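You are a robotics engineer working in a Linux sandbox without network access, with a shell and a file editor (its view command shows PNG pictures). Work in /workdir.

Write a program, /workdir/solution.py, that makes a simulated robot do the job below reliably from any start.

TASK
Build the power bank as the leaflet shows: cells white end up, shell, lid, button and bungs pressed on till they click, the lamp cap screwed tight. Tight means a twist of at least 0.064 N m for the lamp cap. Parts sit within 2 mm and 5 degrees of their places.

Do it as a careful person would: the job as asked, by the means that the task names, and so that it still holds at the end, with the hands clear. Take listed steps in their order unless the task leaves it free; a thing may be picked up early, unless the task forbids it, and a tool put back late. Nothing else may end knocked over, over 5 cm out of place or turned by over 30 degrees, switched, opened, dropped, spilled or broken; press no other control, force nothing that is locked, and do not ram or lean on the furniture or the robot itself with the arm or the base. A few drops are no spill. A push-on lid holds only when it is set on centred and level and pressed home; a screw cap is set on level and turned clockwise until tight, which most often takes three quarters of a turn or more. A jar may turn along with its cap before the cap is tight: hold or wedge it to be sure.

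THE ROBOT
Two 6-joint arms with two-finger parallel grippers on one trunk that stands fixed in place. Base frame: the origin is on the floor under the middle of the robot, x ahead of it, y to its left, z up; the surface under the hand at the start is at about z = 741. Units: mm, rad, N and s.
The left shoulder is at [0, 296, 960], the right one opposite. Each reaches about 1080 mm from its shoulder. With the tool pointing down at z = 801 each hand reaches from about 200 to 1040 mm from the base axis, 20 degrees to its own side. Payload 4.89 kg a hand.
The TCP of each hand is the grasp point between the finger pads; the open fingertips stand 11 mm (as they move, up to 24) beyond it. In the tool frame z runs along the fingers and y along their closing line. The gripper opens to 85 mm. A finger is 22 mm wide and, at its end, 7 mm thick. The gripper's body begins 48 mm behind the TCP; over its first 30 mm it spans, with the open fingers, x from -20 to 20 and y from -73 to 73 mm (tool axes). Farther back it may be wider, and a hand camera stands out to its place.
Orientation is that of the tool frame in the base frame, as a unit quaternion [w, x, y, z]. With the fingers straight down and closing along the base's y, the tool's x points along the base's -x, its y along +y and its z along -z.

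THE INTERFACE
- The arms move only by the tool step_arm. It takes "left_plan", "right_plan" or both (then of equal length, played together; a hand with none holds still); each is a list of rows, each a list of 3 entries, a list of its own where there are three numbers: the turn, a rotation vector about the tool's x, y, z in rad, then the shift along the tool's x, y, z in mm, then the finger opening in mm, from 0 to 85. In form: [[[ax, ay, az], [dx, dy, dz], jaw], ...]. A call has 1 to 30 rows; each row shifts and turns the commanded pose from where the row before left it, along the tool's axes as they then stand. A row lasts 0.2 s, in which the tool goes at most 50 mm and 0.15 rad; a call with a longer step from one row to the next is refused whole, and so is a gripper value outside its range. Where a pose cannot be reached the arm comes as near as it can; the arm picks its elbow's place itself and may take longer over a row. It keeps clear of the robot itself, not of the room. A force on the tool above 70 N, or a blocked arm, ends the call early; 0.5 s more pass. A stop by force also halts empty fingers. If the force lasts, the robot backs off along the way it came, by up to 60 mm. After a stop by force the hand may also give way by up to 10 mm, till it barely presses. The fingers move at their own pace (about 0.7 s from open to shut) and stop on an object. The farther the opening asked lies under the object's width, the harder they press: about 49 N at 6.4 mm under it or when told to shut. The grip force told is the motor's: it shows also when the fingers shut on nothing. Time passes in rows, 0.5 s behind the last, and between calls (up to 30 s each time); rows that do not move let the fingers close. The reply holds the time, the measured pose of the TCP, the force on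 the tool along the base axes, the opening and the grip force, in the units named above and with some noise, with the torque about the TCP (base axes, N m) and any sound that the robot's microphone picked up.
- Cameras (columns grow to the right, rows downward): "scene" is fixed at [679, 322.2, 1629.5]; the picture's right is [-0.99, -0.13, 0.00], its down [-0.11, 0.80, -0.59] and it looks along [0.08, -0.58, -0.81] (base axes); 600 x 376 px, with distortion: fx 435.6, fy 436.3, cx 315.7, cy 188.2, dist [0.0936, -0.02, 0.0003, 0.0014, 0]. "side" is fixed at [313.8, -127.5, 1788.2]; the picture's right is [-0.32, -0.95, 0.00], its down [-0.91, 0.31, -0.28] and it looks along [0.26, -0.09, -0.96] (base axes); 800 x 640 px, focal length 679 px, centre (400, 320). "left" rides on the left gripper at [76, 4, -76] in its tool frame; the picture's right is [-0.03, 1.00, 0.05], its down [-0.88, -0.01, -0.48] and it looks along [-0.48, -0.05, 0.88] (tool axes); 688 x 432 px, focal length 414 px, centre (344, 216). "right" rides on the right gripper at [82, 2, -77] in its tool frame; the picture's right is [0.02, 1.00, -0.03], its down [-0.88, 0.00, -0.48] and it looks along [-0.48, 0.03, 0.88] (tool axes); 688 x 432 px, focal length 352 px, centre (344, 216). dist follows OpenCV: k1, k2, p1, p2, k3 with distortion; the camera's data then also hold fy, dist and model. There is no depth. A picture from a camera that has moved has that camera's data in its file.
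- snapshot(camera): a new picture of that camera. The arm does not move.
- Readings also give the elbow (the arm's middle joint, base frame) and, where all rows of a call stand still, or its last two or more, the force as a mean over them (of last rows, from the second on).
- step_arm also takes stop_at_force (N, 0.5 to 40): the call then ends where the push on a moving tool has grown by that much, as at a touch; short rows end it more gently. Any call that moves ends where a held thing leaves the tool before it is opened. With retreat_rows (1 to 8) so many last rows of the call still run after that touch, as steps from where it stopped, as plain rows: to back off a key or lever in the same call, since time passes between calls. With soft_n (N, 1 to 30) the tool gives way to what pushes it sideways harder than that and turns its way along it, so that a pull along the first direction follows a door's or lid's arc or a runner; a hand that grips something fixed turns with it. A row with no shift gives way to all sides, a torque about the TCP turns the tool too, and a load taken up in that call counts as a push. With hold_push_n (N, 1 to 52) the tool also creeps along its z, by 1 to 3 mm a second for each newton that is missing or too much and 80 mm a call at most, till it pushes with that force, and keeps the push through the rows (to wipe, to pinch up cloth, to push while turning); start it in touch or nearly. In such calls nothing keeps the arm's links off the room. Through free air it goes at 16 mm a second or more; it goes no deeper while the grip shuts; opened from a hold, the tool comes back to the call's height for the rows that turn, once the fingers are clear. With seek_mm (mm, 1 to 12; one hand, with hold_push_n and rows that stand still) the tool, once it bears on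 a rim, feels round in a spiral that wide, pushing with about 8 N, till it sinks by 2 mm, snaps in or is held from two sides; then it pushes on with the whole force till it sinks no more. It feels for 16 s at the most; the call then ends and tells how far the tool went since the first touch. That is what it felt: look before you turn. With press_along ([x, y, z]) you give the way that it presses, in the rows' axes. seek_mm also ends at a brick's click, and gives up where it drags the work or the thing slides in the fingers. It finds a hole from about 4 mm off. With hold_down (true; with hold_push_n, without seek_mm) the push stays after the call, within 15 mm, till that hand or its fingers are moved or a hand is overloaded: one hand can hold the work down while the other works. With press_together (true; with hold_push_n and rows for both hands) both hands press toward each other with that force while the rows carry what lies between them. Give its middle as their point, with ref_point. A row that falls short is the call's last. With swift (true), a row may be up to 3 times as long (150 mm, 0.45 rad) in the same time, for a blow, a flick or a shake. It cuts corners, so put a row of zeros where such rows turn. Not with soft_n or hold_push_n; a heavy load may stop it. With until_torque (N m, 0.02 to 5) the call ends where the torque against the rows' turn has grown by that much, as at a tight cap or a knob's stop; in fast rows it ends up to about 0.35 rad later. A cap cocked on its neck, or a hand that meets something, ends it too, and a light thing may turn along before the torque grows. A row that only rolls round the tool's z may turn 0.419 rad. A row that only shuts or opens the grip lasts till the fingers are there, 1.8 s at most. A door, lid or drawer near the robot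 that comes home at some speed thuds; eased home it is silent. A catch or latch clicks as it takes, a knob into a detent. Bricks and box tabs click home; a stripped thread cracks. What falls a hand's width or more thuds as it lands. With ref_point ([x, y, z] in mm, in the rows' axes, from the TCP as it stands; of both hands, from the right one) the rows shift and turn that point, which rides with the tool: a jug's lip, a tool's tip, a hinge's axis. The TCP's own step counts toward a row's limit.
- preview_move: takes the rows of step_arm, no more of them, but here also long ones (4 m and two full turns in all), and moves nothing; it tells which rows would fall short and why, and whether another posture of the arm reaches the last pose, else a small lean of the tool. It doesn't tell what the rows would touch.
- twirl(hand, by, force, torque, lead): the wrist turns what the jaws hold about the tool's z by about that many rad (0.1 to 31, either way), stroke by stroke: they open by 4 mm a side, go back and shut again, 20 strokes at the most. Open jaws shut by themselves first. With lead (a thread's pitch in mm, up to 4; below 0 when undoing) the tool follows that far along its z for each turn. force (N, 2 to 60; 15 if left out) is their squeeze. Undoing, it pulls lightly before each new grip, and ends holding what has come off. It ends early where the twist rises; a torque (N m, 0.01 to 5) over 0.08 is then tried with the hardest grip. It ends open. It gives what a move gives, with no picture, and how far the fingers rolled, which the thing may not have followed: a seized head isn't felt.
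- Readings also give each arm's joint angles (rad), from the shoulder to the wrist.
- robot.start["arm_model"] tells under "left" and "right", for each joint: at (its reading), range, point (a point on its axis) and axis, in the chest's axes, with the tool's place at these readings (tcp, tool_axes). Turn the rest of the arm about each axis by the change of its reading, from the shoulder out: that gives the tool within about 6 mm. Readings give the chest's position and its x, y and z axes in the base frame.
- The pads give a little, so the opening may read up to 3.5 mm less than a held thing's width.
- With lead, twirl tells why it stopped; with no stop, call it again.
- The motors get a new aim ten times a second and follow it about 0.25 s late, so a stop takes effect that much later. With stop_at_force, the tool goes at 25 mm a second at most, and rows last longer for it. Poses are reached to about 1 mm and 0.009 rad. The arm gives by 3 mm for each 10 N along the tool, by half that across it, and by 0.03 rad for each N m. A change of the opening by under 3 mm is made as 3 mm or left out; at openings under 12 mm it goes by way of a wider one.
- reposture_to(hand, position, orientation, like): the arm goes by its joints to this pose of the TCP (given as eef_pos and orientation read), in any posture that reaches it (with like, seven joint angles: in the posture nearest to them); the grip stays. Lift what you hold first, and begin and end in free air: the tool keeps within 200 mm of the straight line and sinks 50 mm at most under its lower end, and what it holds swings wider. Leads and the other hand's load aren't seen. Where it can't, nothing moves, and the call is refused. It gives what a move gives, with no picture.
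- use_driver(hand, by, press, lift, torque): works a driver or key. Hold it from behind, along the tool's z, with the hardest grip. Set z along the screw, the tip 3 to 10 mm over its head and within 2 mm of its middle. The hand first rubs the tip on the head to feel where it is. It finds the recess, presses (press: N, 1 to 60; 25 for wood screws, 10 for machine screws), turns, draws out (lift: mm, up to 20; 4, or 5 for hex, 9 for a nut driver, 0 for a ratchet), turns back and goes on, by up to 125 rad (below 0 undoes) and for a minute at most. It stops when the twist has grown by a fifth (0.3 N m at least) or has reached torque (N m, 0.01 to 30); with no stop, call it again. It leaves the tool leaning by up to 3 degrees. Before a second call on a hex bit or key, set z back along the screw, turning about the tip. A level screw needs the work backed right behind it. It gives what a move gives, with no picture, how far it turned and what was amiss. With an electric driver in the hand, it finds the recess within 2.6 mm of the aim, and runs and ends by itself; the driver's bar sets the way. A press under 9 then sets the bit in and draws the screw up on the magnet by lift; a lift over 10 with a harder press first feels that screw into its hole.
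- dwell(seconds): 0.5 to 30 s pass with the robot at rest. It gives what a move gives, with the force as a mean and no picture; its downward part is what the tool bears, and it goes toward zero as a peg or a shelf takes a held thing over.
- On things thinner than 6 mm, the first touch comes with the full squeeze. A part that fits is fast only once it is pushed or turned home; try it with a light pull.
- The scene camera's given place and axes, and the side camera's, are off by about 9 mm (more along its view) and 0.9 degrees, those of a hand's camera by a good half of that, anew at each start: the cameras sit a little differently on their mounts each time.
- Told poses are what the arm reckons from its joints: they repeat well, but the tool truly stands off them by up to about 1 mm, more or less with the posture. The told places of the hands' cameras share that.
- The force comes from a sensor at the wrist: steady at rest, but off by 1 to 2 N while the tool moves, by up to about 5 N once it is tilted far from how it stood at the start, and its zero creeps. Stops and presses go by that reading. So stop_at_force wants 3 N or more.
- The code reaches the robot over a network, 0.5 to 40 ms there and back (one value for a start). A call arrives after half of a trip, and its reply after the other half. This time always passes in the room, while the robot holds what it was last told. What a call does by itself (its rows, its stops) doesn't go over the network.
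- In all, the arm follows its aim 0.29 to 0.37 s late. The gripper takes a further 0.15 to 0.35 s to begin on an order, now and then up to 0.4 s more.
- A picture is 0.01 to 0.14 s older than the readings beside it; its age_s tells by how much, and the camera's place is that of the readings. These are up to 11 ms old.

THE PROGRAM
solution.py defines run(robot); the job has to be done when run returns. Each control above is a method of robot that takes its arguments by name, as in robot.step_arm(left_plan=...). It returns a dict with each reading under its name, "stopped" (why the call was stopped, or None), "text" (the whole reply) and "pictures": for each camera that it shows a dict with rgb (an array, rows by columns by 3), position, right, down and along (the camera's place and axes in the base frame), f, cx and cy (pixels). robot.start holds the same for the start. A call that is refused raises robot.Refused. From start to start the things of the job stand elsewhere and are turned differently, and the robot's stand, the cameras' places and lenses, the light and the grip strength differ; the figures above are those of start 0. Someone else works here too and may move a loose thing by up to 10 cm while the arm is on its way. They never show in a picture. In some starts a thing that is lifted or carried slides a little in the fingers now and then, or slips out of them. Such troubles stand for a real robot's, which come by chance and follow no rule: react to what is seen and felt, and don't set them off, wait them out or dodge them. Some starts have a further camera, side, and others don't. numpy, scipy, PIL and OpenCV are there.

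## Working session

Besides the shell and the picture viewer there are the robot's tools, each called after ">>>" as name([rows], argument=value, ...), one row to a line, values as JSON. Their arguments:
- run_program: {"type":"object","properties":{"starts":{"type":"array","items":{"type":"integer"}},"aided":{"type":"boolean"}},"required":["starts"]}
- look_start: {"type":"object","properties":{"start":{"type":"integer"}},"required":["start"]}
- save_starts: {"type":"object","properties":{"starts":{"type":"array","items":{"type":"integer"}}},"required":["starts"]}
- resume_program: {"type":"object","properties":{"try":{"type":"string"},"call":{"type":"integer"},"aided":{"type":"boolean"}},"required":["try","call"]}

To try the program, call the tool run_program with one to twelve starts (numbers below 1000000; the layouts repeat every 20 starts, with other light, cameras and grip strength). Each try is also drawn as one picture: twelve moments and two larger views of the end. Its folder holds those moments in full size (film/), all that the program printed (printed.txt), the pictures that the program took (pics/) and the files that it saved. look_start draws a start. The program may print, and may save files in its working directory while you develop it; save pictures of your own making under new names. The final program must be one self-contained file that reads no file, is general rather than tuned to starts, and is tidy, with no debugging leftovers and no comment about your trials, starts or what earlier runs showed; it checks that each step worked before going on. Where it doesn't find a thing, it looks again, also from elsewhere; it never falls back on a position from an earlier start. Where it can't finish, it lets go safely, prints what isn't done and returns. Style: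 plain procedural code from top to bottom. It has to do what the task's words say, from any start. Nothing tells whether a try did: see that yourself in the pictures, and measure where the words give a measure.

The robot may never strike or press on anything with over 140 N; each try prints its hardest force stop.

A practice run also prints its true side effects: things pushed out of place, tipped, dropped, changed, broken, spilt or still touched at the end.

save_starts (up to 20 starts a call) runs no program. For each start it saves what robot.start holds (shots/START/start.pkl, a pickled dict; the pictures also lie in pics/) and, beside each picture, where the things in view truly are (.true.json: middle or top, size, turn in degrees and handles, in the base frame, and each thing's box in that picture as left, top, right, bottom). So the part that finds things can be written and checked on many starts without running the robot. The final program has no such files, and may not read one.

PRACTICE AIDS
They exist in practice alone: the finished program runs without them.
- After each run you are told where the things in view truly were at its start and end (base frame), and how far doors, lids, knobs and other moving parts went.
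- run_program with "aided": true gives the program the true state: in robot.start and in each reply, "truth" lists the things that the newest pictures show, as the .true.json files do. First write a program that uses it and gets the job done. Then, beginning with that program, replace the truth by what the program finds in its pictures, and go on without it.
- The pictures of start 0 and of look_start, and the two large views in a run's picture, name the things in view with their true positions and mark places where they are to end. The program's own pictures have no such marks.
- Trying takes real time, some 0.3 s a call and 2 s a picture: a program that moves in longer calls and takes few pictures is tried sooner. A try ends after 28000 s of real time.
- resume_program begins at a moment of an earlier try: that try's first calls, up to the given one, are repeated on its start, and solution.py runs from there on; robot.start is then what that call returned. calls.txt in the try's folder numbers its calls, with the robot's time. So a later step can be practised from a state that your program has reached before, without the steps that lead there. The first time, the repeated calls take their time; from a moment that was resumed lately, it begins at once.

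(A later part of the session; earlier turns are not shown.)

```bash
cd /workdir/dev; cat src/a_base.py src/b_parts.py src/c_arm.py
```

```text
"""Builds the power bank on the cell holder that sits in the jig.

Poses are 4 x 4 matrices in mm. The sizes of parts are nominal and grow with the
kit's scale, which is measured on the holder. A part's origin is the middle of
its foot. The bench frame lies on the table under the holder, x to the right and
y away from the robot.
"""
import re

import cv2
import numpy as np
from scipy.optimize import least_squares, minimize
from scipy.spatial.transform import Rotation

STATE = {}


class Trouble(Exception):
    """A step did not go as it should, and may be tried again."""


class Stuck(Exception):
    """The job cannot be finished."""


SETBACKS = (Trouble, ArithmeticError, LookupError, ValueError, cv2.error)       # a poor picture can upset the sums


# ---------------------------------------------------------------- geometry

def shift(x, y, z):
    pose = np.eye(4)
    pose[:3, 3] = x, y, z
    return pose


def spin(x, y, z):
    pose = np.eye(4)
    pose[:3, :3] = cv2.Rodrigues(np.array([x, y, z], float))[0]
    return pose


def invert(pose):
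    back = np.eye(4)
    back[:3, :3] = pose[:3, :3].T
    back[:3, 3] = -pose[:3, 3] @ pose[:3, :3]
    return back


def apply(pose, points):
    return np.asarray(points, float) @ pose[:3, :3].T + pose[:3, 3]


def rotation_vector(pose):
    return Rotation.from_matrix(pose[:3, :3]).as_rotvec()


def yaw_of(pose):
    return np.arctan2(pose[1, 0], pose[0, 0])


def tilt_of(pose):
    return np.arccos(np.clip(pose[2, 2], -1, 1))


def upright(point, yaw):
    return shift(*point) @ spin(0, 0, yaw)


def length(vector):
    return np.linalg.norm(vector, axis=-1)


def unit(vector):
    return vector / np.maximum(length(vector), 1e-9)[..., None]


def box(size_x, size_y, low, high, x=0.0, y=0.0):
    return np.array([[x + i * size_x, y + j * size_y, z]
                     for z in (low, high) for i, j in ((-.5, -.5), (.5, -.5), (.5, .5), (-.5, .5))])


def rectangle(size_x, size_y, z, x=0.0, y=0.0):
    return box(size_x, size_y, z, z, x, y)[:4]


def circle(radius, z, x=0.0, y=0.0):
    angles = np.arange(24) * np.pi / 12
    return np.stack([x + radius * np.cos(angles), y + radius * np.sin(angles), np.full(24, float(z))], 1)


def drum(radius, low, high, x=0.0, y=0.0):
    return np.vstack([circle(radius, low, x, y), circle(radius, high, x, y)])


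DOWN = spin(0, np.pi, 0)


# ---------------------------------------------------------------- the parts

def trace(points, colour, sign=1, **more):
    """A convex outline; sign tells whether its inside is higher (1) or lower (-1) in that channel.

    It shows from above (facing 1, as flat ones do unless told otherwise), from below (-1) or from all sides (0).
    """
    return {"points": points, "channel": colour, "sign": sign, "facing": int(np.ptp(points[:, 2]) == 0), **more}


def solid(size_x, size_y, low, high, x=0.0, y=0.0, radius=0.0):
    """An upright block with rounded corners."""
    return x, y, (low + high) / 2, size_x / 2, size_y / 2, (high - low) / 2, radius


def post(radius, low, high, x=0.0, y=0.0):
    return solid(2 * radius, 2 * radius, low, high, x, y, radius)


STEEP, FLAT = (0, -.2, .25), (.5, .75, -.45, 1.0)      # tilts of the tool; those above 0 lift the camera


def pinch(width, low, high, points=((0, 0),), yaws=(0,), tilts=STEEP + FLAT[:2], asides=(0,), cost=0, **more):
    """Places for the pads, which reach down to low on faces that end at high.

    spare: how much wider the fingers open; squeeze: how much narrower they shut;
    fetch: it serves only to bring the part nearer; frame: the part is turned by this first.
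    """
    return [{"width": width, "low": low, "high": high, "point": point, "yaw": yaw, "tilt": tilt, "aside": aside,
             "cost": cost + 8 * abs(tilt) + 0.1 * abs(aside), "spare": 12, "squeeze": 20, "fetch": False,
             "frame": np.eye(4), **more} for point in points for yaw in yaws for tilt in tilts for aside in asides]


CELL_GRID = [(x, y) for x in (-37.5, -12.5, 12.5, 37.5) for y in (-13, 13)]
CELLS_X = -17.25        # the middle of the cells on the holder, whose origin is level with its sockets' floors
HOLDER_TOP = 12.1
NECK_X = -42.2          # the lamp's neck on the lid
STANDING = np.eye(4)
ON_END, ON_SIDE = spin(0, np.pi / 2, 0), spin(-np.pi / 2, 0, 0)
BOTH_WAYS, ACROSS, ALL_ROUND = (0, np.pi), (np.pi / 2, -np.pi / 2), np.arange(24) * np.pi / 12
CARDS, SMALL = ("divider", "board"), ("button", "cap", "bung")
WARM = ("divider", "plate", "button", "bung")       # their colours may pass for each other
PORTS = [trace(rectangle(5, 12, 73, 0, y), "grey", -1, round=1) for y in (-12, 12)]
POCKETS = [trace(circle(10.4, 0, x, y), "grey", -1, facing=-1) for x, y in CELL_GRID]
HOLLOW = [trace(circle(13.9, 0), "grey", facing=-1), trace(circle(9.6, 0), "grey", -1, facing=-1)]
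SLANTS, LEANS = (-1.1, -.9, -.7, .7, .9, 1.1), (-1.3, -1.1, -.5, .5, 1.1, 1.3)

# count: how many the power bank takes; hull: the body as it shows; solids: the room it takes up;
# turns: the turns that leave it the same; colour: its paint; coat: the painted bodies, if not the hull;
# sought: the ways of lying in which the paint finds it at a glance; rests: how it may be laid on the table;
# leans: the slants from which it tips back onto its foot, or a card onto its face;
# loops: the outlines that show on it as it stands; held: those that show elsewhere, if they differ;
# ends: a channel, places high and low in it that tell its ends apart, and the way they face; holds: where to take it.
PARTS = {
    "holder": {
        "count": 1, "hull": box(135.6, 50, 0, HOLDER_TOP), "turns": (0,),
        "solids": [solid(135.6, 50, 0, HOLDER_TOP), solid(156, 74, -12, 4), solid(200, 22, -12, -2)],
        "loops": [trace(circle(6.05, 0, x + CELLS_X, y), "grey", well=(HOLDER_TOP, 8.6)) for x, y in CELL_GRID]},
    "shell": {
        "count": 1, "hull": box(141, 55, 0, 80), "turns": BOTH_WAYS,
        "colour": "teal", "sought": [STANDING, ON_SIDE], "rests": [STANDING, ON_SIDE],
        "solids": [solid(141, 2, 0, 80, 0, y) for y in (-26.5, 26.5)] + [solid(2, 55, 0, 80, x) for x in (-69.5, 69.5)],
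        "loops": [trace(box(141, 55, 0, 80), "teal")],
        "holds": pinch(55, 60, 80)
        + [way for rim, frame in ((80, STANDING), (0, DOWN)) for depth, cost in ((22, 0), (13, 4))
           for way in pinch(2, rim - depth, rim, [(69.5, 0)], ACROSS, SLANTS, (0, -5, 5), cost,
                            spare=16, fetch=True, frame=frame)]
        + [way for side in (-1, 1) for way in pinch(80, 5, 27.5, [(x, 40 * side) for x in (0, -40, 40)], BOTH_WAYS,
                                                    fetch=True, frame=spin(-side * np.pi / 2, 0, 0))]
        + pinch(55, 60, 80, [(-45, 0), (45, 0)], cost=3, fetch=True)},
    "lid": {
        "count": 1, "hull": box(141, 55.5, 6, 11.5), "turns": (0,),
        "colour": "black", "coat": [box(140, 54.5, 1, 11.5)], "rests": [STANDING, DOWN], "leans": LEANS,
        "solids": [solid(141, 55.5, 0, 11.5), post(8.5, 11, 17, NECK_X), post(2.5, 11, 17, 4.5)],
        "loops": [trace(box(141, 55.5, 6, 11.5), "grey", -1, round=4, facing=1),
                  trace(circle(8.45, 17, NECK_X), "grey"),
                  trace(np.r_[box(141, 55.5, 6, 11.5), rectangle(136, 50.5, 0)], "grey", -1, round=4, facing=-1)],
        "ends": ("grey", circle(5.5, 17, NECK_X), circle(19, 11.5, NECK_X), 1),
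        "holds": pinch(55, 6, 11.5, yaws=BOTH_WAYS)
        + pinch(55, 4, 11.5, [(-40, 0), (40, 0)], BOTH_WAYS, cost=3, fetch=True)
        + pinch(16.9, 12.8, 17, [(NECK_X, 0)], ACROSS, STEEP, cost=10, fetch=True)},
    "spacer": {
        "count": 1, "hull": box(99.2, 49.3, 0, 10), "turns": BOTH_WAYS, "rests": [STANDING, DOWN], "leans": LEANS,
        "solids": [solid(99.2, 49.3, 0, 10), post(2, 10, 16, -25), post(2, 10, 16, 25)],
        "loops": POCKETS + [trace(circle(5.45, 10, x, y), "grey", -1) for x, y in CELL_GRID],
        "held": POCKETS + [trace(circle(5.45, 10, x, y), "grey", 0) for x, y in CELL_GRID]
        + [trace(box(99, 49, 0, 10), "grey", 0, round=4)],
        "ends": ("grey", circle(3, 0), circle(8, 0, 12.5, 13), -1),
        "holds": pinch(49, 2.5, 10) + pinch(49, 2.5, 10, [(-30, 0), (30, 0)], cost=3, fetch=True)
        + pinch(54, 11.5, 16, yaws=ACROSS[:1], cost=8, squeeze=4, fetch=True)},
    "plate": {
        "count": 1, "hull": np.vstack([box(91.3, 39.7, 0, 1.7), box(21.6, 13.7, 2, 9.9)]), "turns": BOTH_WAYS,
        "colour": "orange", "coat": [box(91.3, 39.7, 0, 1.7)], "sought": [STANDING],
        "rests": [STANDING, DOWN], "leans": LEANS,
        "solids": [solid(91.3, 39.7, 0, 1.7), solid(21.6, 13.7, 0, 10)],
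        "loops": [trace(box(91.3, 39.7, 0, 1.7), "warm", round=4),
                  trace(box(21.6, 13.7, 2, 9.9), "lemon", round=2, facing=1)],
        "ends": ("lemon", circle(4, 9.9), circle(4, 1.7, 36), 1),
        "holds": pinch(14, 3.8, 10) + pinch(21.8, 3.8, 10, yaws=ACROSS[:1], cost=2)
        + pinch(39.7, 0, 1.7, [(-34, 0), (0, 0), (34, 0)], tilts=(0,), cost=12, squeeze=4, fetch=True)},
    "cell": {
        "count": 8, "hull": drum(9, 0, 65), "turns": ALL_ROUND, "colour": "purple", "rests": [STANDING, ON_END],
        "solids": [post(9, 0, 65)],
        "loops": [trace(drum(9, 0.5, 64), "purple"), trace(circle(7.15, 64), "grey")],
        "ends": ("grey", circle(5.4, 64), circle(1.2, 64.5), 1),
        "holds": pinch(18, 46, 64, asides=(0, -5.5, 5.5), spare=9)
        + pinch(18, 26, 40, tilts=(0,), cost=5, spare=9, fetch=True)
        + pinch(65, -5, 5, [(0, 32.5)], BOTH_WAYS, asides=(0, -6, 6), cost=5, fetch=True, frame=ON_SIDE)},
    "divider": {
        "count": 1, "hull": box(1.8, 42, 0, 62), "turns": BOTH_WAYS,
        "colour": "red", "sought": [STANDING], "rests": [ON_END], "leans": (-.9, -.5, .5, .9),
        "solids": [solid(1.8, 42, 0, 62)],
        "loops": [trace(box(1.8, 42, 0, 62), "red")],
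        "holds": pinch(42, 42, 62, asides=(0, -4, 4), squeeze=2.5)
        + pinch(42, 10, 30, tilts=(0,), cost=5, squeeze=2.5, fetch=True)
        + pinch(62, -5, 5, [(0, 31)], tilts=(0,), cost=8, squeeze=2.5, fetch=True, frame=ON_SIDE)},
    "board": {
        "count": 1, "hull": box(7, 42, 0, 73), "turns": BOTH_WAYS,
        "colour": "green", "coat": [box(1.6, 41.6, 0, 66)], "rests": [ON_END], "leans": (-.9, -.5, .5, .9),
        "solids": [solid(7, 42, 0, 73)],
        "loops": PORTS, "held": PORTS + [trace(box(1.6, 41.6, 0, 60), "green", round=2)],
        "ends": ("green", box(0, 24, 1, 3), box(0, 24, 63, 65), 0),
        "holds": pinch(41.6, 46, 66) + pinch(41.6, 10, 30, tilts=(0,), cost=5, fetch=True)
        + pinch(73, -5, 5, [(0, 36.5)], tilts=(0,), cost=8, fetch=True, frame=ON_SIDE)},
    "cap": {
        "count": 1, "hull": drum(14, 0, 11), "turns": ALL_ROUND, "rests": [STANDING, ON_END], "leans": (.4, .7),
        "solids": [post(14, 0, 15)],
        "loops": HOLLOW + [trace(circle(13.9, 11), "grey")],
        "held": HOLLOW + [trace(np.r_[drum(13.9, 0, 11), circle(5, 14.4)], "grey", 0),
                          trace(circle(13.9, 11), "grey", 0)],
        "ends": ("grey", circle(11.5, 0), circle(6, 0), -1),
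        "holds": pinch(27.7, 3.5, 11, tilts=(0,)) + pinch(27.7, 2.5, 11, tilts=STEEP + FLAT, fetch=True)},
    "button": {
        "count": 1, "hull": drum(7.15, 0, 9.6), "turns": ALL_ROUND,
        "colour": "orange", "sought": [STANDING], "rests": [STANDING, ON_END], "leans": (.3, .55),
        "solids": [post(7.15, 0, 9.6)],
        "loops": [trace(drum(7.15, 0, 9.6), "warm")],
        "ends": ("grey", circle(5.4, 0), circle(1, 0), -1),
        "holds": pinch(14.8, 3, 9.6, tilts=STEEP)
        + pinch(14.8, 2, 7.6, tilts=STEEP + FLAT, asides=(0, -5, 5), fetch=True)},
    "bung": {
        "count": 2, "hull": box(12, 18, 4.8, 12.8), "turns": BOTH_WAYS,
        "colour": "yellow", "coat": [box(11.6, 17.4, 4.8, 12.8), box(5.5, 12, 0, 4.8)],
        "sought": [STANDING], "rests": [STANDING, ON_END, ON_SIDE],
        "solids": [solid(11.6, 17.4, 0, 12.8, radius=1.5)],
        "loops": [trace(box(11.6, 17.4, 5.1, 12.6), "warm", round=2)],
        "holds": pinch(11.4, 6.5, 12.8, yaws=ACROSS[:1], tilts=STEEP, asides=(0, -3, 3))
        + [way for width, yaw, cost in ((11.4, np.pi / 2, 0), (17.4, 0, 0), (19.8, .58, 5), (19.8, -.58, 5))
           for way in pinch(width, 4, 12.8, yaws=(yaw,), tilts=STEEP + FLAT, cost=cost, fetch=True)]},
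}


def stage(kind, place, gates, seated, push, finish=None):
    """A part's place on the holder; how far above it the part has to be well aimed, and lies when it has gone in;
    the force that guides it in; how it is made fast."""
    return {"kind": kind, "place": place, "gates": gates, "seated": seated, "push": push, "finish": finish}


GOES = 16               # how often a step is tried
PROBES = ((0, 0), (0, 0), (0, 1), (0, -1), (1, 0), (-1, 0), (0, 0), (1, 1), (-1, -1), (1, -1), (-1, 1),
          (2.2, 0), (-2.2, 0), (0, 2.2), (0, -2.2))
PUSHES = (14, 22, 28, 34, 40, 46, 52)       # N; the last two are more than a grip holds
TWIST = 0.16            # N m; well over what the cap needs, as the wrist's reading is noisy
THREAD = 3.2            # how far the cap sinks as it is screwed on
PITCH = 1.0
STEPS = [stage("cell", (x + CELLS_X, y, 0), [HOLDER_TOP], 4, 10) for x, y in CELL_GRID] + [
    stage("divider", (38, 0, 0), [HOLDER_TOP], 4, 5),
    stage("board", (56, 0, 0), [HOLDER_TOP], 4, 8),
    stage("spacer", (CELLS_X, 0, 57), [8], 2.5, 8),
    stage("plate", (CELLS_X, 0, 67), [6], 2.5, 6),
    stage("shell", (0, 0, 0), [74, 17], 4, 10, "click"),
    stage("lid", (0.2, 0, 74), [6], 3.5, 8, "click"),
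    stage("button", (4.7, 0, 86), [4.5], 2.8, 4, "click"),
    stage("cap", (NECK_X + 0.3, 0, 89.5), [1.5], 1, 3, "screw"),
    stage("bung", (56, -12, 81.7), [5], 7, 4, "click"),
    stage("bung", (56, 12, 81.7), [5], 7, 4, "click")]


# ---------------------------------------------------------------- the arms and the room

OTHER = {"left": "right", "right": "left"}
WALL_X = 440            # the side wall in the bench frame
WALL_Y = 400            # the back wall
FRONT_Y = -380          # the table's front edge
NEXT_X = -420           # where the things of the job next to this one begin
EASEL = shift(0, 175, 0) @ spin(1.12, 0, 0)     # a plane just before the leaflets of both jobs
PADS = np.array([[0, -15, 20], [0, 15, 20], [0, 0, -20]])       # points by which two poses of the hand are compared
TRUNK_X = 150           # the front of the robot's trunk in the base frame
ROLL_LIMIT = 2.97
SPLAY = 0.074           # how far the arm gives outward for each newton that it pushes down
GIVE = 0.25             # how far it is moved for each newton that pushes it sideways
TRANSIT = 135           # height over the table at which the empty hand travels
CARRY = 42              # least height of a load, which is carried low in case it should fall
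DETOURS = [(x, y, z) for z in (270, 190) for y in (-150, -50, 50) for x in (0, -150, 100, -300)]
LOOK_BACK = 60          # how far behind its place the hand stops for a close look


def read_arm(start, hand):
    """The arm's link lengths and its camera's mount, from the robot's own data."""
    model = start["arm_model"][hand]
    chest = told_pose(start, hand)[:3, 3] - model["tcp"]
    points = np.array(model["point"]) + chest
    across, link = np.array(model["axis"][1]), np.array(model["axis"][5])
    tool = shift(*(np.array(model["tcp"]) + chest))
    tool[:3, :3] = np.array(model["tool_axes"]).T

    def span(i, j):
        return length(np.cross(points[j] - points[i], across))

    return {"base": points[0], "upper": span(1, 3), "fore": span(3, 4),
            "offset": (points[5] - points[0]) @ across, "link": abs((points[6] - points[5]) @ link),
            "hand": (tool[:3, 3] - points[5]) @ tool[:3, 2], "aim": tool, "sent": tool, "trim": np.eye(4), "jaw": 85.0,
            "mount": invert(tool) @ camera_pose(start["pictures"][hand]), "error": np.eye(4),
            "load": None, "trail": [], "shy": 0}


def told_pose(reply, hand):
    w, x, y, z = reply[hand + "_orientation"]
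    pose = shift(*reply[hand + "_eef_pos"])
    pose[:3, :3] = Rotation.from_quat([x, y, z, w]).as_matrix()
    return pose


def wrist_axes(hand, point, along):
    """The wrist's centre, the direction across the arm's plane and the direction of the wrist link."""
    arm = STATE[hand]
    wrist = point - arm["hand"] * along
    out = wrist - arm["base"]
    heading = np.arctan2(out[1], out[0]) - np.arcsin(np.clip(arm["offset"] / length(out[:2]), -1, 1))
    across = np.array([-np.sin(heading), np.cos(heading), 0])
    return wrist, across, unit(np.cross(along, across))


def roll_of(hand, pose):
    link = wrist_axes(hand, pose[:3, 3], pose[:3, 2])[2]
    return np.arctan2(link @ pose[:3, 1], -link @ pose[:3, 0])


def rolled_pose(hand, point, along, roll):
    link = wrist_axes(hand, point, along)[2]
    x = -np.cos(roll) * link - np.sin(roll) * np.cross(along, link)
    pose = shift(*point)
    pose[:3, :3] = np.stack([x, np.cross(along, x), along], 1)
    return pose


def arm_balls(hand, pose):
    """Balls (x, y, z, radius) that wrap the arm, and the reach in mm that it has to spare."""
    arm = STATE[hand]
    wrist, across, link = wrist_axes(hand, pose[:3, 3], pose[:3, 2])
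    inward = across * np.sign(arm["offset"])
    end = wrist - arm["link"] * link - arm["offset"] * across
    reach = length(end - arm["base"])
    way = (end - arm["base"]) / reach
    part = min((reach ** 2 + arm["upper"] ** 2 - arm["fore"] ** 2) / (2 * reach), arm["upper"])
    elbow = arm["base"] + part * way + np.sqrt(max(arm["upper"] ** 2 - part ** 2, 0)) * np.cross(way, across)
    balls = [[*(elbow + t * (end - elbow)), 48] for t in (.2, .4, .6, .8)]
    balls += [[*(elbow + t * inward), 62] for t in (7, 140)]
    balls += [[*(end + t * inward), 48] for t in (-8, 65, 134)]
    balls += [[*(wrist + t * pose[:3, 2]), 48] for t in (-15, 45, 100)]
    return np.array(balls), min(arm["upper"] + arm["fore"] - reach, reach - 200)


def tip_depth(jaw):
    """How far the fingertips stand beyond the TCP at this opening."""
    return np.sqrt(57.15 ** 2 - (jaw / 2 - 5.4) ** 2) - 32.5


def hand_balls(jaw):
    """Balls in the tool frame that wrap the fingers, the gripper's body and the camera."""
    tip, half = tip_depth(jaw), jaw / 2
    balls = [[0, 0, -88, 40], [0, 0, -120, 42], [92, 0, -95, 34], [55, 0, -110, 16]]
    for side in (-1, 1):
        balls += [[x, side * (half + 3.5), tip - z, 3.5] for x in (-7.5, 0, 7.5) for z in (3.5, 14, 25)]
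        balls += [[0, side * (half + 7), tip - 22, 8], [0, side * (half + 12), tip - 42, 13],
                  [0, side * (half / 2 + 31), -62, 21], [0, side * (half / 2 + 4), tip - 58, 19],
                  [0, side * (half / 6 + 52), -70 - 0.55 * half, 12]]
    return np.array(balls, float)


def moved_balls(pose, balls):
    return np.column_stack([apply(pose, balls[:, :3]), balls[:, 3]])


def note_parked(hand):
    """Notes the room that an arm takes up while the other one works."""
    pose = STATE[hand]["aim"]
    STATE[hand]["parked"] = np.vstack([arm_balls(hand, pose)[0], moved_balls(pose, hand_balls(85.0))])


def box_gap(balls, pose, low, high):
    """The least distance from the balls to a box given by its corners in its own frame."""
    local = apply(invert(pose), balls[:, :3])
    outside = np.maximum(np.array(low) - local, local - np.array(high))
    return (length(np.maximum(outside, 0)) + np.minimum(outside.max(1), 0) - balls[:, 3]).min()


def room_gap(hand, pose, jaw, load=None):
    """The clearance in mm of arm, hand and load from the room and the robot; below 0 if out of reach."""
    links, spare = arm_balls(hand, pose)
    if spare < 6 or abs(roll_of(hand, pose)) > ROLL_LIMIT or pose[2, 2] > -0.39:
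        return -100.0
    gripper = moved_balls(pose, hand_balls(jaw))
    parked = STATE[OTHER[hand]]["parked"]
    balls = np.vstack([links, gripper] + ([] if load is None else [moved_balls(pose, load)]))
    gaps = [(length(a[:, None, :3] - b[:, :3]) - a[:, 3:] - b[:, 3]).min() - margin
            for a, b, margin in ((balls, parked, 25), (gripper, links[:9], 10))]
    height = (links[:, 2] - links[:, 3]).min() - STATE["table"]
    gaps += [height - 40, (balls[6:, 0] - balls[6:, 3]).min() - TRUNK_X]
    if height < TRANSIT:
        gaps.append(things_gap(links, STATE["things"]) - 5)
    if "bench" in STATE:
        local = moved_balls(invert(STATE["bench"]), balls)
        gaps += [(WALL_X - local[:, 0] - local[:, 3]).min(), (WALL_Y - local[:, 1] - local[:, 3]).min(),
                 box_gap(balls, *STATE["leaflet"]), box_gap(balls, *STATE["next leaflet"])]
    return min(gaps)
```

```bash
cd /workdir/dev; cat src/h_grasp.py src/i_carry.py
```

```text
# ---------------------------------------------------------------- choosing a grip

def grip_of(hold):
    """The tool's pose in the part's frame."""
    scale = STATE["scale"]
    tool = DOWN @ spin(0, hold["tilt"], 0)
    pad = apply(tool, [[x, 0, tip_depth(hold["width"] * scale) - z] for x in range(-11, 12) for z in range(30)])
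    lift = hold["low"] * scale - pad[:, 2].min()
    middle = pad[pad[:, 2] + lift <= hold["high"] * scale, 0].mean()
    place = upright([*np.multiply(hold["point"], scale), lift], hold["yaw"])
    return invert(hold["frame"]) @ place @ shift(hold["aside"] - middle, 0, 0) @ tool


def jaw_for(hold):
    return min(85.0, hold["width"] * STATE["scale"] + hold["spare"])


def hand_gap(tool, jaw, things):
    """The room in mm that the hand has to spare from the table and these things."""
    balls = moved_balls(tool, hand_balls(jaw))
    large = balls[:, 3] > 10
    balls[:, 3] += 3 * large
    return min((balls[:, 2] - balls[:, 3] - 12 * large).min() - STATE["table"] + 2.5, things_gap(balls, things))


def backed(tool, distance):
    return tool @ shift(0, 0, -distance)


def pads_apart(tool, other):
    return length(apply(tool, PADS) - apply(other, PADS)).mean()


def holds_of(kind, pose, askew=False):
    """The holds on a part. If it lies askew, the same faces may also be taken from whichever side is up."""
    holds = PARTS[kind]["holds"]
    for plain in [way for way in holds if askew and way["tilt"] == way["aside"] == 0]:
        centre = invert(plain["frame"]) @ upright([*plain["point"], (plain["low"] + plain["high"]) / 2], plain["yaw"])
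        up = (pose @ centre)[2]
        frame = invert(centre @ spin(0, np.arctan2(up[0], up[2]), 0))
        (x, y, z), frame[:3, 3] = -frame[:3, 3], 0
        heights = apply(frame, PARTS[kind]["hull"])[:, 2]
        low = max(z - 7, heights.min() + min(1.5, np.ptp(heights) - 2.5))
        steep = STEEP if np.ptp(heights) > 2.5 else (.3, -.3)       # only a pad's corner holds a flat card
        tilts = FLAT + (-.57, -.75) + steep
        holds = holds + pinch(plain["width"], low, z + 1, [(x, y)], BOTH_WAYS, tilts, (0, -3, 3), plain["cost"],
                              frame=frame, spare=9, squeeze=plain["squeeze"], fetch=plain["fetch"])
    return [{**way, "grip": grip_of(way)} for way in holds]


def access(hand, kind, pose, hold, others):
    """The best way to have this hold on a part at this pose, as (cost, tool pose), or (infinity, None)."""
    jaw, grip = jaw_for(hold), hold["grip"]
    best = np.inf, None
    for turn in PARTS[kind]["turns"]:
        tool = pose @ spin(0, 0, turn) @ grip
        if tool[2, 2] > -0.4 or abs(tool[2, 1]) > 0.7:
            continue
        cost = 0.3 * abs(roll_of(hand, tool)) + 10 * abs(tool[2, 1])
        cost += sum(15 / (1 + (pads_apart(snag, tool) / 12) ** 2) for snag in STATE["snags"])
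        if cost >= best[0]:
            continue
        room = min(room_gap(hand, place, jaw) for place in (tool, raised(backed(tool, LOOK_BACK), jaw)))
        if room > 5:
            gap = min(hand_gap(tool, hold["width"] * STATE["scale"], others),
                      hand_gap(backed(tool, LOOK_BACK), 85, others),
                      *[hand_gap(backed(tool, back), jaw, others) for back in (0, 12, 25, 45)])
            sweep = np.vstack([moved_balls(backed(tool, back), hand_balls(jaw)) for back in range(0, 16, 3)])
            own = things_gap(sweep, [{"kind": kind, "pose": pose}])
            cost += 0.2 * max(0, 20 - room) + 2 * max(0, 3 - gap, 2 - own) + 0.1 * max(0, 10 - gap)
            if min(gap, own) > 0.3 and cost < best[0]:
                best = cost, tool
    return best


def plan(thing, goals, fetching=False, pose=None, among=None):
    """The best hand and hold to take a thing from where it is, or from a given pose, to one of the goals, or None."""
    kind, others = thing["kind"], [other for other in among or STATE["things"] if other is not thing]
    pose = thing["pose"] if pose is None else pose
    best = {"cost": np.inf}
    for hold in sorted(holds_of(kind, pose, thing["askew"]), key=lambda hold: hold["cost"]):
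        for hand, extra in (("right", 0), ("left", 3 if fetching or kind in CARDS else np.inf)):
            cost = hold["cost"] + extra + STATE[hand]["shy"]
            if cost < best["cost"] and "reckoning" in STATE[hand] and (fetching or not hold["fetch"]):
                taking, take = access(hand, kind, pose, hold, others)
                for goal, far in goals:
                    if cost + taking + far < best["cost"]:
                        putting, put = access(hand, kind, goal, hold, others)
                        if cost + taking + far + putting < best["cost"]:
                            best = {"cost": cost + taking + far + putting, "hand": hand, "hold": hold, "take": take,
                                    "goal": put @ invert(hold["grip"])}
    return best if "hand" in best else None


# ---------------------------------------------------------------- picking up and setting down

def close_looks(hand, hover):
    """Two pictures of what lies before the hand at this pose: one from the side, then one from there."""
    high = backed(hover, (raised(hover, 85) - hover)[2, 3] / -hover[2, 2])
    views = []
    for roll in sorted((1.3, -1.3, 0.7, -0.7), key=lambda roll: (-abs(roll), abs(roll_of(hand, hover) + roll))):
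        side = raised(high @ spin(0, 0, roll), 85)
        if not views and room_gap(hand, side, 85) > 8:
            travel(hand, side, 85)
            views.append(snap(hand))
    travel(hand, hover, 85)
    return views + [snap(hand)]


def take_aim(thing, way):
    """Has a close look at a thing. Returns the tool's pose for the planned hold on it."""
    kind, hand = thing["kind"], way["hand"]
    take_turn(hand)
    STATE["snags"].append(way["take"])      # it stays listed if the hand does not get there
    views = close_looks(hand, backed(way["take"], LOOK_BACK))
    STATE["snags"].pop()
    pose, _ = refined(kind, views, thing["pose"], (10, 5, 3, 2), thing["askew"])
    share = refined(kind, views[-1:], pose, (2,), thing["askew"])[1]
    note(kind, hand, way["hold"]["tilt"], way["hold"]["aside"], "cost", way["cost"], "share", share, six(invert(thing["pose"]) @ pose), "z", pose[2, 3] - STATE["table"])
    if share < (0.2 if thing["askew"] else 0.55 if kind in SMALL and thing["share"] < 1 else 0.35):
        forget(thing)
        lose(kind, thing["pose"], "is not where it was seen")
    pose = squared(kind, pose) if thing["askew"] else pose
    take = pose @ invert(thing["pose"]) @ way["take"]
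    thing["pose"] = pose
    take_stock(views)
    if pads_apart(take, way["take"]) > 6:
        raise Trouble(f"the {kind} lies otherwise than it seemed")
    return take


def pick_up(thing, way):
    """Takes a thing in the planned way and lifts it."""
    kind, hand, hold = thing["kind"], way["hand"], way["hold"]
    take = take_aim(thing, way)
    width = hold["width"] * STATE["scale"]
    set_jaw(hand, jaw_for(hold))
    thin = hand_gap(take, width, []) < 3
    if settle(hand, backed(take, 30)) or glide(hand, shift(0, 0, 3 * thin) @ take, 4, stop_at_force=6):
        mishap = "could not be reached, as the fingers met something"
    elif not thing["askew"] and noted("last look", refined(kind, [snap(hand)], thing["pose"], (3, 2), kind in CARDS)[1]) < 0.18:
        mishap = "is no longer between the fingers"
    else:
        if thin and glide(hand, shift(0, 0, -8) @ take, 0.8, stop_at_force=4):
            glide(hand, shift(0, 0, -6) @ STATE[hand]["aim"], 2)
        set_jaw(hand, width - hold["squeeze"])
        note("grip", opening(hand) - width, STATE["reply"][hand + "_force"])
        mishap = None if grips(hand, hold) and -3.5 < opening(hand) - width < 2.5 else "was not gripped as it should be"
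    if mishap:
        STATE["snags"].append(take)
        set_jaw(hand, jaw_for(hold))
        glide(hand, backed(take, LOOK_BACK), 9)
        forget(thing)
        lose(kind, thing["pose"], mishap)
    if thin:
        take[2, 3] = told(hand)[2, 3]
    miss = invert(told(hand)) @ take
    grip = shift(miss[0, 3], 0, miss[2, 3]) @ spin(0, rotation_vector(miss)[1], 0) @ invert(hold["grip"])
    STATE[hand]["load"] = {
        "kind": kind, "hold": hold, "grip": grip, "taken": grip, "down": down_in_hand(hand), "askew": thing["askew"],
        "origin": take @ invert(hold["grip"]), "balls": np.insert(hull_of(kind), 3, 2.0, axis=1)}
    forget(thing)
    glide(hand, shift(0, 0, 25) @ take, 5)


def down_in_hand(hand):
    """The angle from the fingers' direction to straight down."""
    return np.arctan2(*-STATE[hand]["aim"][2, [0, 2]])


def look_in_hand(hand, bumped):
    """Measures how far the load has slid between the pads and, if it may have been bumped, how far it has turned."""
    load = STATE[hand]["load"]
    kind, grip, card = load["kind"], load["grip"], load["kind"] in CARDS
    view, loops = {**snap(hand), "told": STATE[hand]["mount"]}, held_loops(kind)
    pivot = shift(*apply(grip, 2 * middle_of(kind, STANDING))) if card else shift(0, 0, tip_depth(opening(hand)) - 8)
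    downs = np.linspace(load["down"], down_in_hand(hand), 1 + int(15 * abs(load["down"] - down_in_hand(hand))))
    swings = np.arange(-0.1, 0.101, 0.01) if card else [0]
    swung = [pivot @ spin(0, swing, 0) @ invert(pivot) @ grip for swing in swings]
    axes, aside = pivot @ spin(0, downs.mean(), 0), 2.0 * (len(downs) > 1)
    slid, best = grip, 0.0
    for ways, doubt in ((np.arange(-2, 2.1, 0.5), 0), (np.arange(-14 * bumped, 20, 0.5), 0.08)):
        start = best_of([view], loops, [shift(*apply(spin(0, down, 0), [0, 0, way])) @ pose
                                        for way in ways for down in downs for pose in swung])
        pose, share, _, _ = fit([view], loops, start, axes, [aside, 0.3, 3, 0.003, 0.05 * card, 0.003], (4, 2, 2))
        if share - doubt > best:
            slid, best = pose, share
    turned, share, _, _ = fit([view], loops, slid, axes, [3, 0, 3, 0, 0.1, 0], (12, 6, 3, 2))
    if bumped and share > max(best + 0.25, 0.55) and kind not in SMALL:
        slid = turned
    risen = max(0, -(invert(axes) @ slid @ invert(load["taken"]) @ axes)[2, 3])
    slid = shift(*risen * axes[:3, 2]) @ slid       # nothing slides upward
    sights = unit(hull_of(kind, grip) - eye(view)[:3, 3])
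    if card or length(np.cross(sights, hull_of(kind, slid) - hull_of(kind, grip))).max() > 1.7:
        load["grip"] = slid
    note("in hand", best, share, six(invert(axes) @ slid @ invert(grip) @ axes)[[0, 1, 2, 4]], "" if load["grip"] is grip or card else "SLID")


def holding_at(hand, pose):
    """The tool's pose that brings the load to this pose."""
    return pose @ invert(STATE[hand]["load"]["grip"])


def height_over(hand, goal):
    return (told_load(hand) - goal)[2, 3] / STATE["scale"]


def press(hand, forces):
    """Pushes straight down, harder and harder till a sound is heard, and eases off.

    The hand gives way sideways, since a slanting push would pry the case off the holder.
    """
    zero, heard, pushing = np.array(STATE["reply"][hand + "_force"]), len(STATE["sounds"]), 0
    for force in forces + (3,):
        if len(STATE["sounds"]) == heard or force < pushing:
            aim = STATE[hand]["aim"]
            inward = unit((STATE[hand]["base"] - aim[:3, 3]) * [1, 1, 0])
            aside = SPLAY * (force - pushing) * inward + GIVE * (STATE["reply"][hand + "_force"] - zero) * [1, 1, 0]
            follow(hand, [shift(*aside * min(row / 3, 1)) @ aim for row in range(1, 7)],
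                   hold_push_n=force, press_along=(-aim[2, :3]).tolist())
            pushing = force
            note("press", force, STATE["reply"][hand + "_force"], (told(hand) - aim)[:3, 3], STATE["sounds"])


def lower(hand, goal, step):
    """Lowers the load to a goal, feeling round for it if it stands up on something. Tells whether it went in.

    The shell is not lifted back through its first gate, as it might drag the spacer along.
    """
    gates = [gate * STATE["scale"] + 3 for gate in step["gates"]]
    STATE["sounds"] = []
    for tried, (x, y) in enumerate(PROBES):
        if tried:
            glide(hand, shift(0, 0, max(8, gates[0] + 3 - (told_load(hand) - goal)[2, 3])) @ STATE[hand]["aim"], 5)
        if x == y == 0:
            if len(gates) == len(step["gates"]):
                travel(hand, raised(holding_at(hand, goal), STATE[hand]["jaw"], load_balls(hand)))
            look_in_hand(hand, tried > 0)
        put = holding_at(hand, goal)
        across = unit(put[:3, 1] * [1, 1, 0])
        put = shift(*x * np.cross(across, [0, 0, -1]) + y * across) @ put
        for gate, end in zip(gates, gates[1:] + [-8]):
            settle(hand, shift(0, 0, gate) @ put)
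            if glide(hand, shift(0, 0, end) @ put, 1.2, stop_at_force=step["push"]):
                break
            gates = gates[-1:]
        note("down", x, y, height_over(hand, goal), STATE["reply"].get("heard"))
        if STATE["sounds"] or height_over(hand, goal) < step["seated"]:
            return True
    return False


def let_go(hand):
    """Opens the fingers and draws them off the load."""
    load, STATE[hand]["load"] = STATE[hand]["load"], None
    set_jaw(hand, jaw_for(load["hold"]))
    glide(hand, backed(STATE[hand]["aim"], 45), 9)


def set_down(hand, goal):
    """Leaves the load at a place. A part that lay askew may settle otherwise, and is looked at anew."""
    kind, askew = STATE[hand]["load"]["kind"], STATE[hand]["load"]["askew"]
    down = lower(hand, goal, stage(kind, None, [20], 5, 4))
    let_go(hand)
    if down and not askew:
        add_loose(kind, goal, fetched=True)
    else:
        STATE["astray"][kind] = goal


def releases(kind, place):
    """The poses from which a part settles into this place when it is let go, each with a cost."""
    poses = [(shift(0, 0, lift) @ place, lift) for lift in ((0, 4, 8) if kind in SMALL else (0,))]
    x, y, _ = hull_of(kind).max(0)
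    for lean in PARTS[kind].get("leans", ()) if kind in CARDS or tilt_of(place) < 0.1 else ():
        corner, turn = ((0, y, 0), spin(0, 0, -lean)) if kind in CARDS else ((x, 0, 0), spin(0, lean, 0))
        edge = shift(*np.sign(lean) * np.array(corner))
        poses.append((place @ edge @ turn @ invert(edge), 10 * abs(lean)))
    return poses


def free_places(thing):
    """Poses for a thing where a fresh picture shows bare table before the holder, each with a cost."""
    kind, bench = thing["kind"], STATE["bench"]
    take_turn("right")
    view = look_at("right", apply(bench, [-60, -210, 0]), yaw_of(bench) + np.pi / 2, 0.25, 440)
    if view is None:
        return []
    image = np.log(cv2.GaussianBlur(view["rgb"], (0, 0), 1.2) + 25)
    bare = np.float32(cv2.morphologyEx(image, cv2.MORPH_GRADIENT, np.ones((3, 3))).max(2) < 0.06)
    paint(view, padded(thing, 6), bare, 1)
    for other in STATE["things"]:
        if other is not thing:
            paint(view, padded(other, 0), bare, 0)
    x, y = np.meshgrid(np.arange(-460, 360, 2), np.arange(FRONT_Y, 0, 2))
    ground = apply(bench, np.stack([x, y, 0 * x], -1))
    clutter = 1 - sample(bare * view["free"], project(view, ground))
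    rests = PARTS[kind]["rests"][:None if thing["askew"] or tilt_of(thing["pose"]) > 0.5 else 1]
    places = []
    for rest in rests:
        for yaw in (0,) if PARTS[kind]["turns"] is ALL_ROUND and not thing["askew"] else ALL_ROUND[::2]:
            outline = apply(spin(0, 0, yaw), rectangle(*np.ptp(hull_of(kind, rest), axis=0)[:2] + 48, 0))
            foot = cv2.fillConvexPoly(np.zeros((131, 131), np.float32), np.int32(outline[:, :2] / 2 + 65.5), 1)
            costs = 200 * cv2.filter2D(clutter, -1, foot / foot.sum()) + np.hypot(x + 80, y + 200) / 200
            costs[(y + outline[:, 1].min() < FRONT_Y + 30) | (abs(x + 50) > 270)] = np.inf
            for _ in range(4):
                best = np.unravel_index(costs.argmin(), costs.shape)
                if costs[best] < 15:
                    places.append((resting(kind, rest, ground[best], yaw_of(bench) + yaw), costs[best]))
                costs[np.hypot(x - x[best], y - y[best]) < 70] = np.inf
    note("free", len(places), np.sort([cost for _, cost in places])[:12:3])
    return sorted(places, key=lambda place: place[1])


def fetch(thing):
    """Stands a thing on a free place, or else lays it so that this can be done next. Tells whether a hand got at it."""
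    places = free_places(thing)
    goals = [[(pose, cost + more) for pose, more in releases(thing["kind"], place)[:None if thing["askew"] else 1]]
             for place, cost in places]
    standing = [goal for group in goals if tilt_of(group[0][0]) < 0.1 for goal in group]
    lying = [group for group in goals if tilt_of(group[0][0]) >= 0.1]
    way, onward = plan(thing, standing, True), standing + [(slot, 0) for slot in slots_of(thing["kind"])]
    for group in lying:
        if way is None or way["cost"] > 40:
            halfway = plan(thing, group, True)
            if halfway and halfway["cost"] < 25 and plan(thing, onward, bool(standing), group[0][0]):
                way = halfway
    way = way or plan(thing, sum(lying, []), True)
    if way is None and thing["askew"]:
        as_it_lies = spin(*rotation_vector(thing["pose"]))
        way = plan(thing, [(resting(thing["kind"], as_it_lies, middle_of(thing["kind"], place), yaw), cost)
                           for place, cost in places[:2] for yaw in ALL_ROUND[::2]], True)
    if way:
        pick_up(thing, way)
        set_down(way["hand"], way["goal"])
    return way is not None
```

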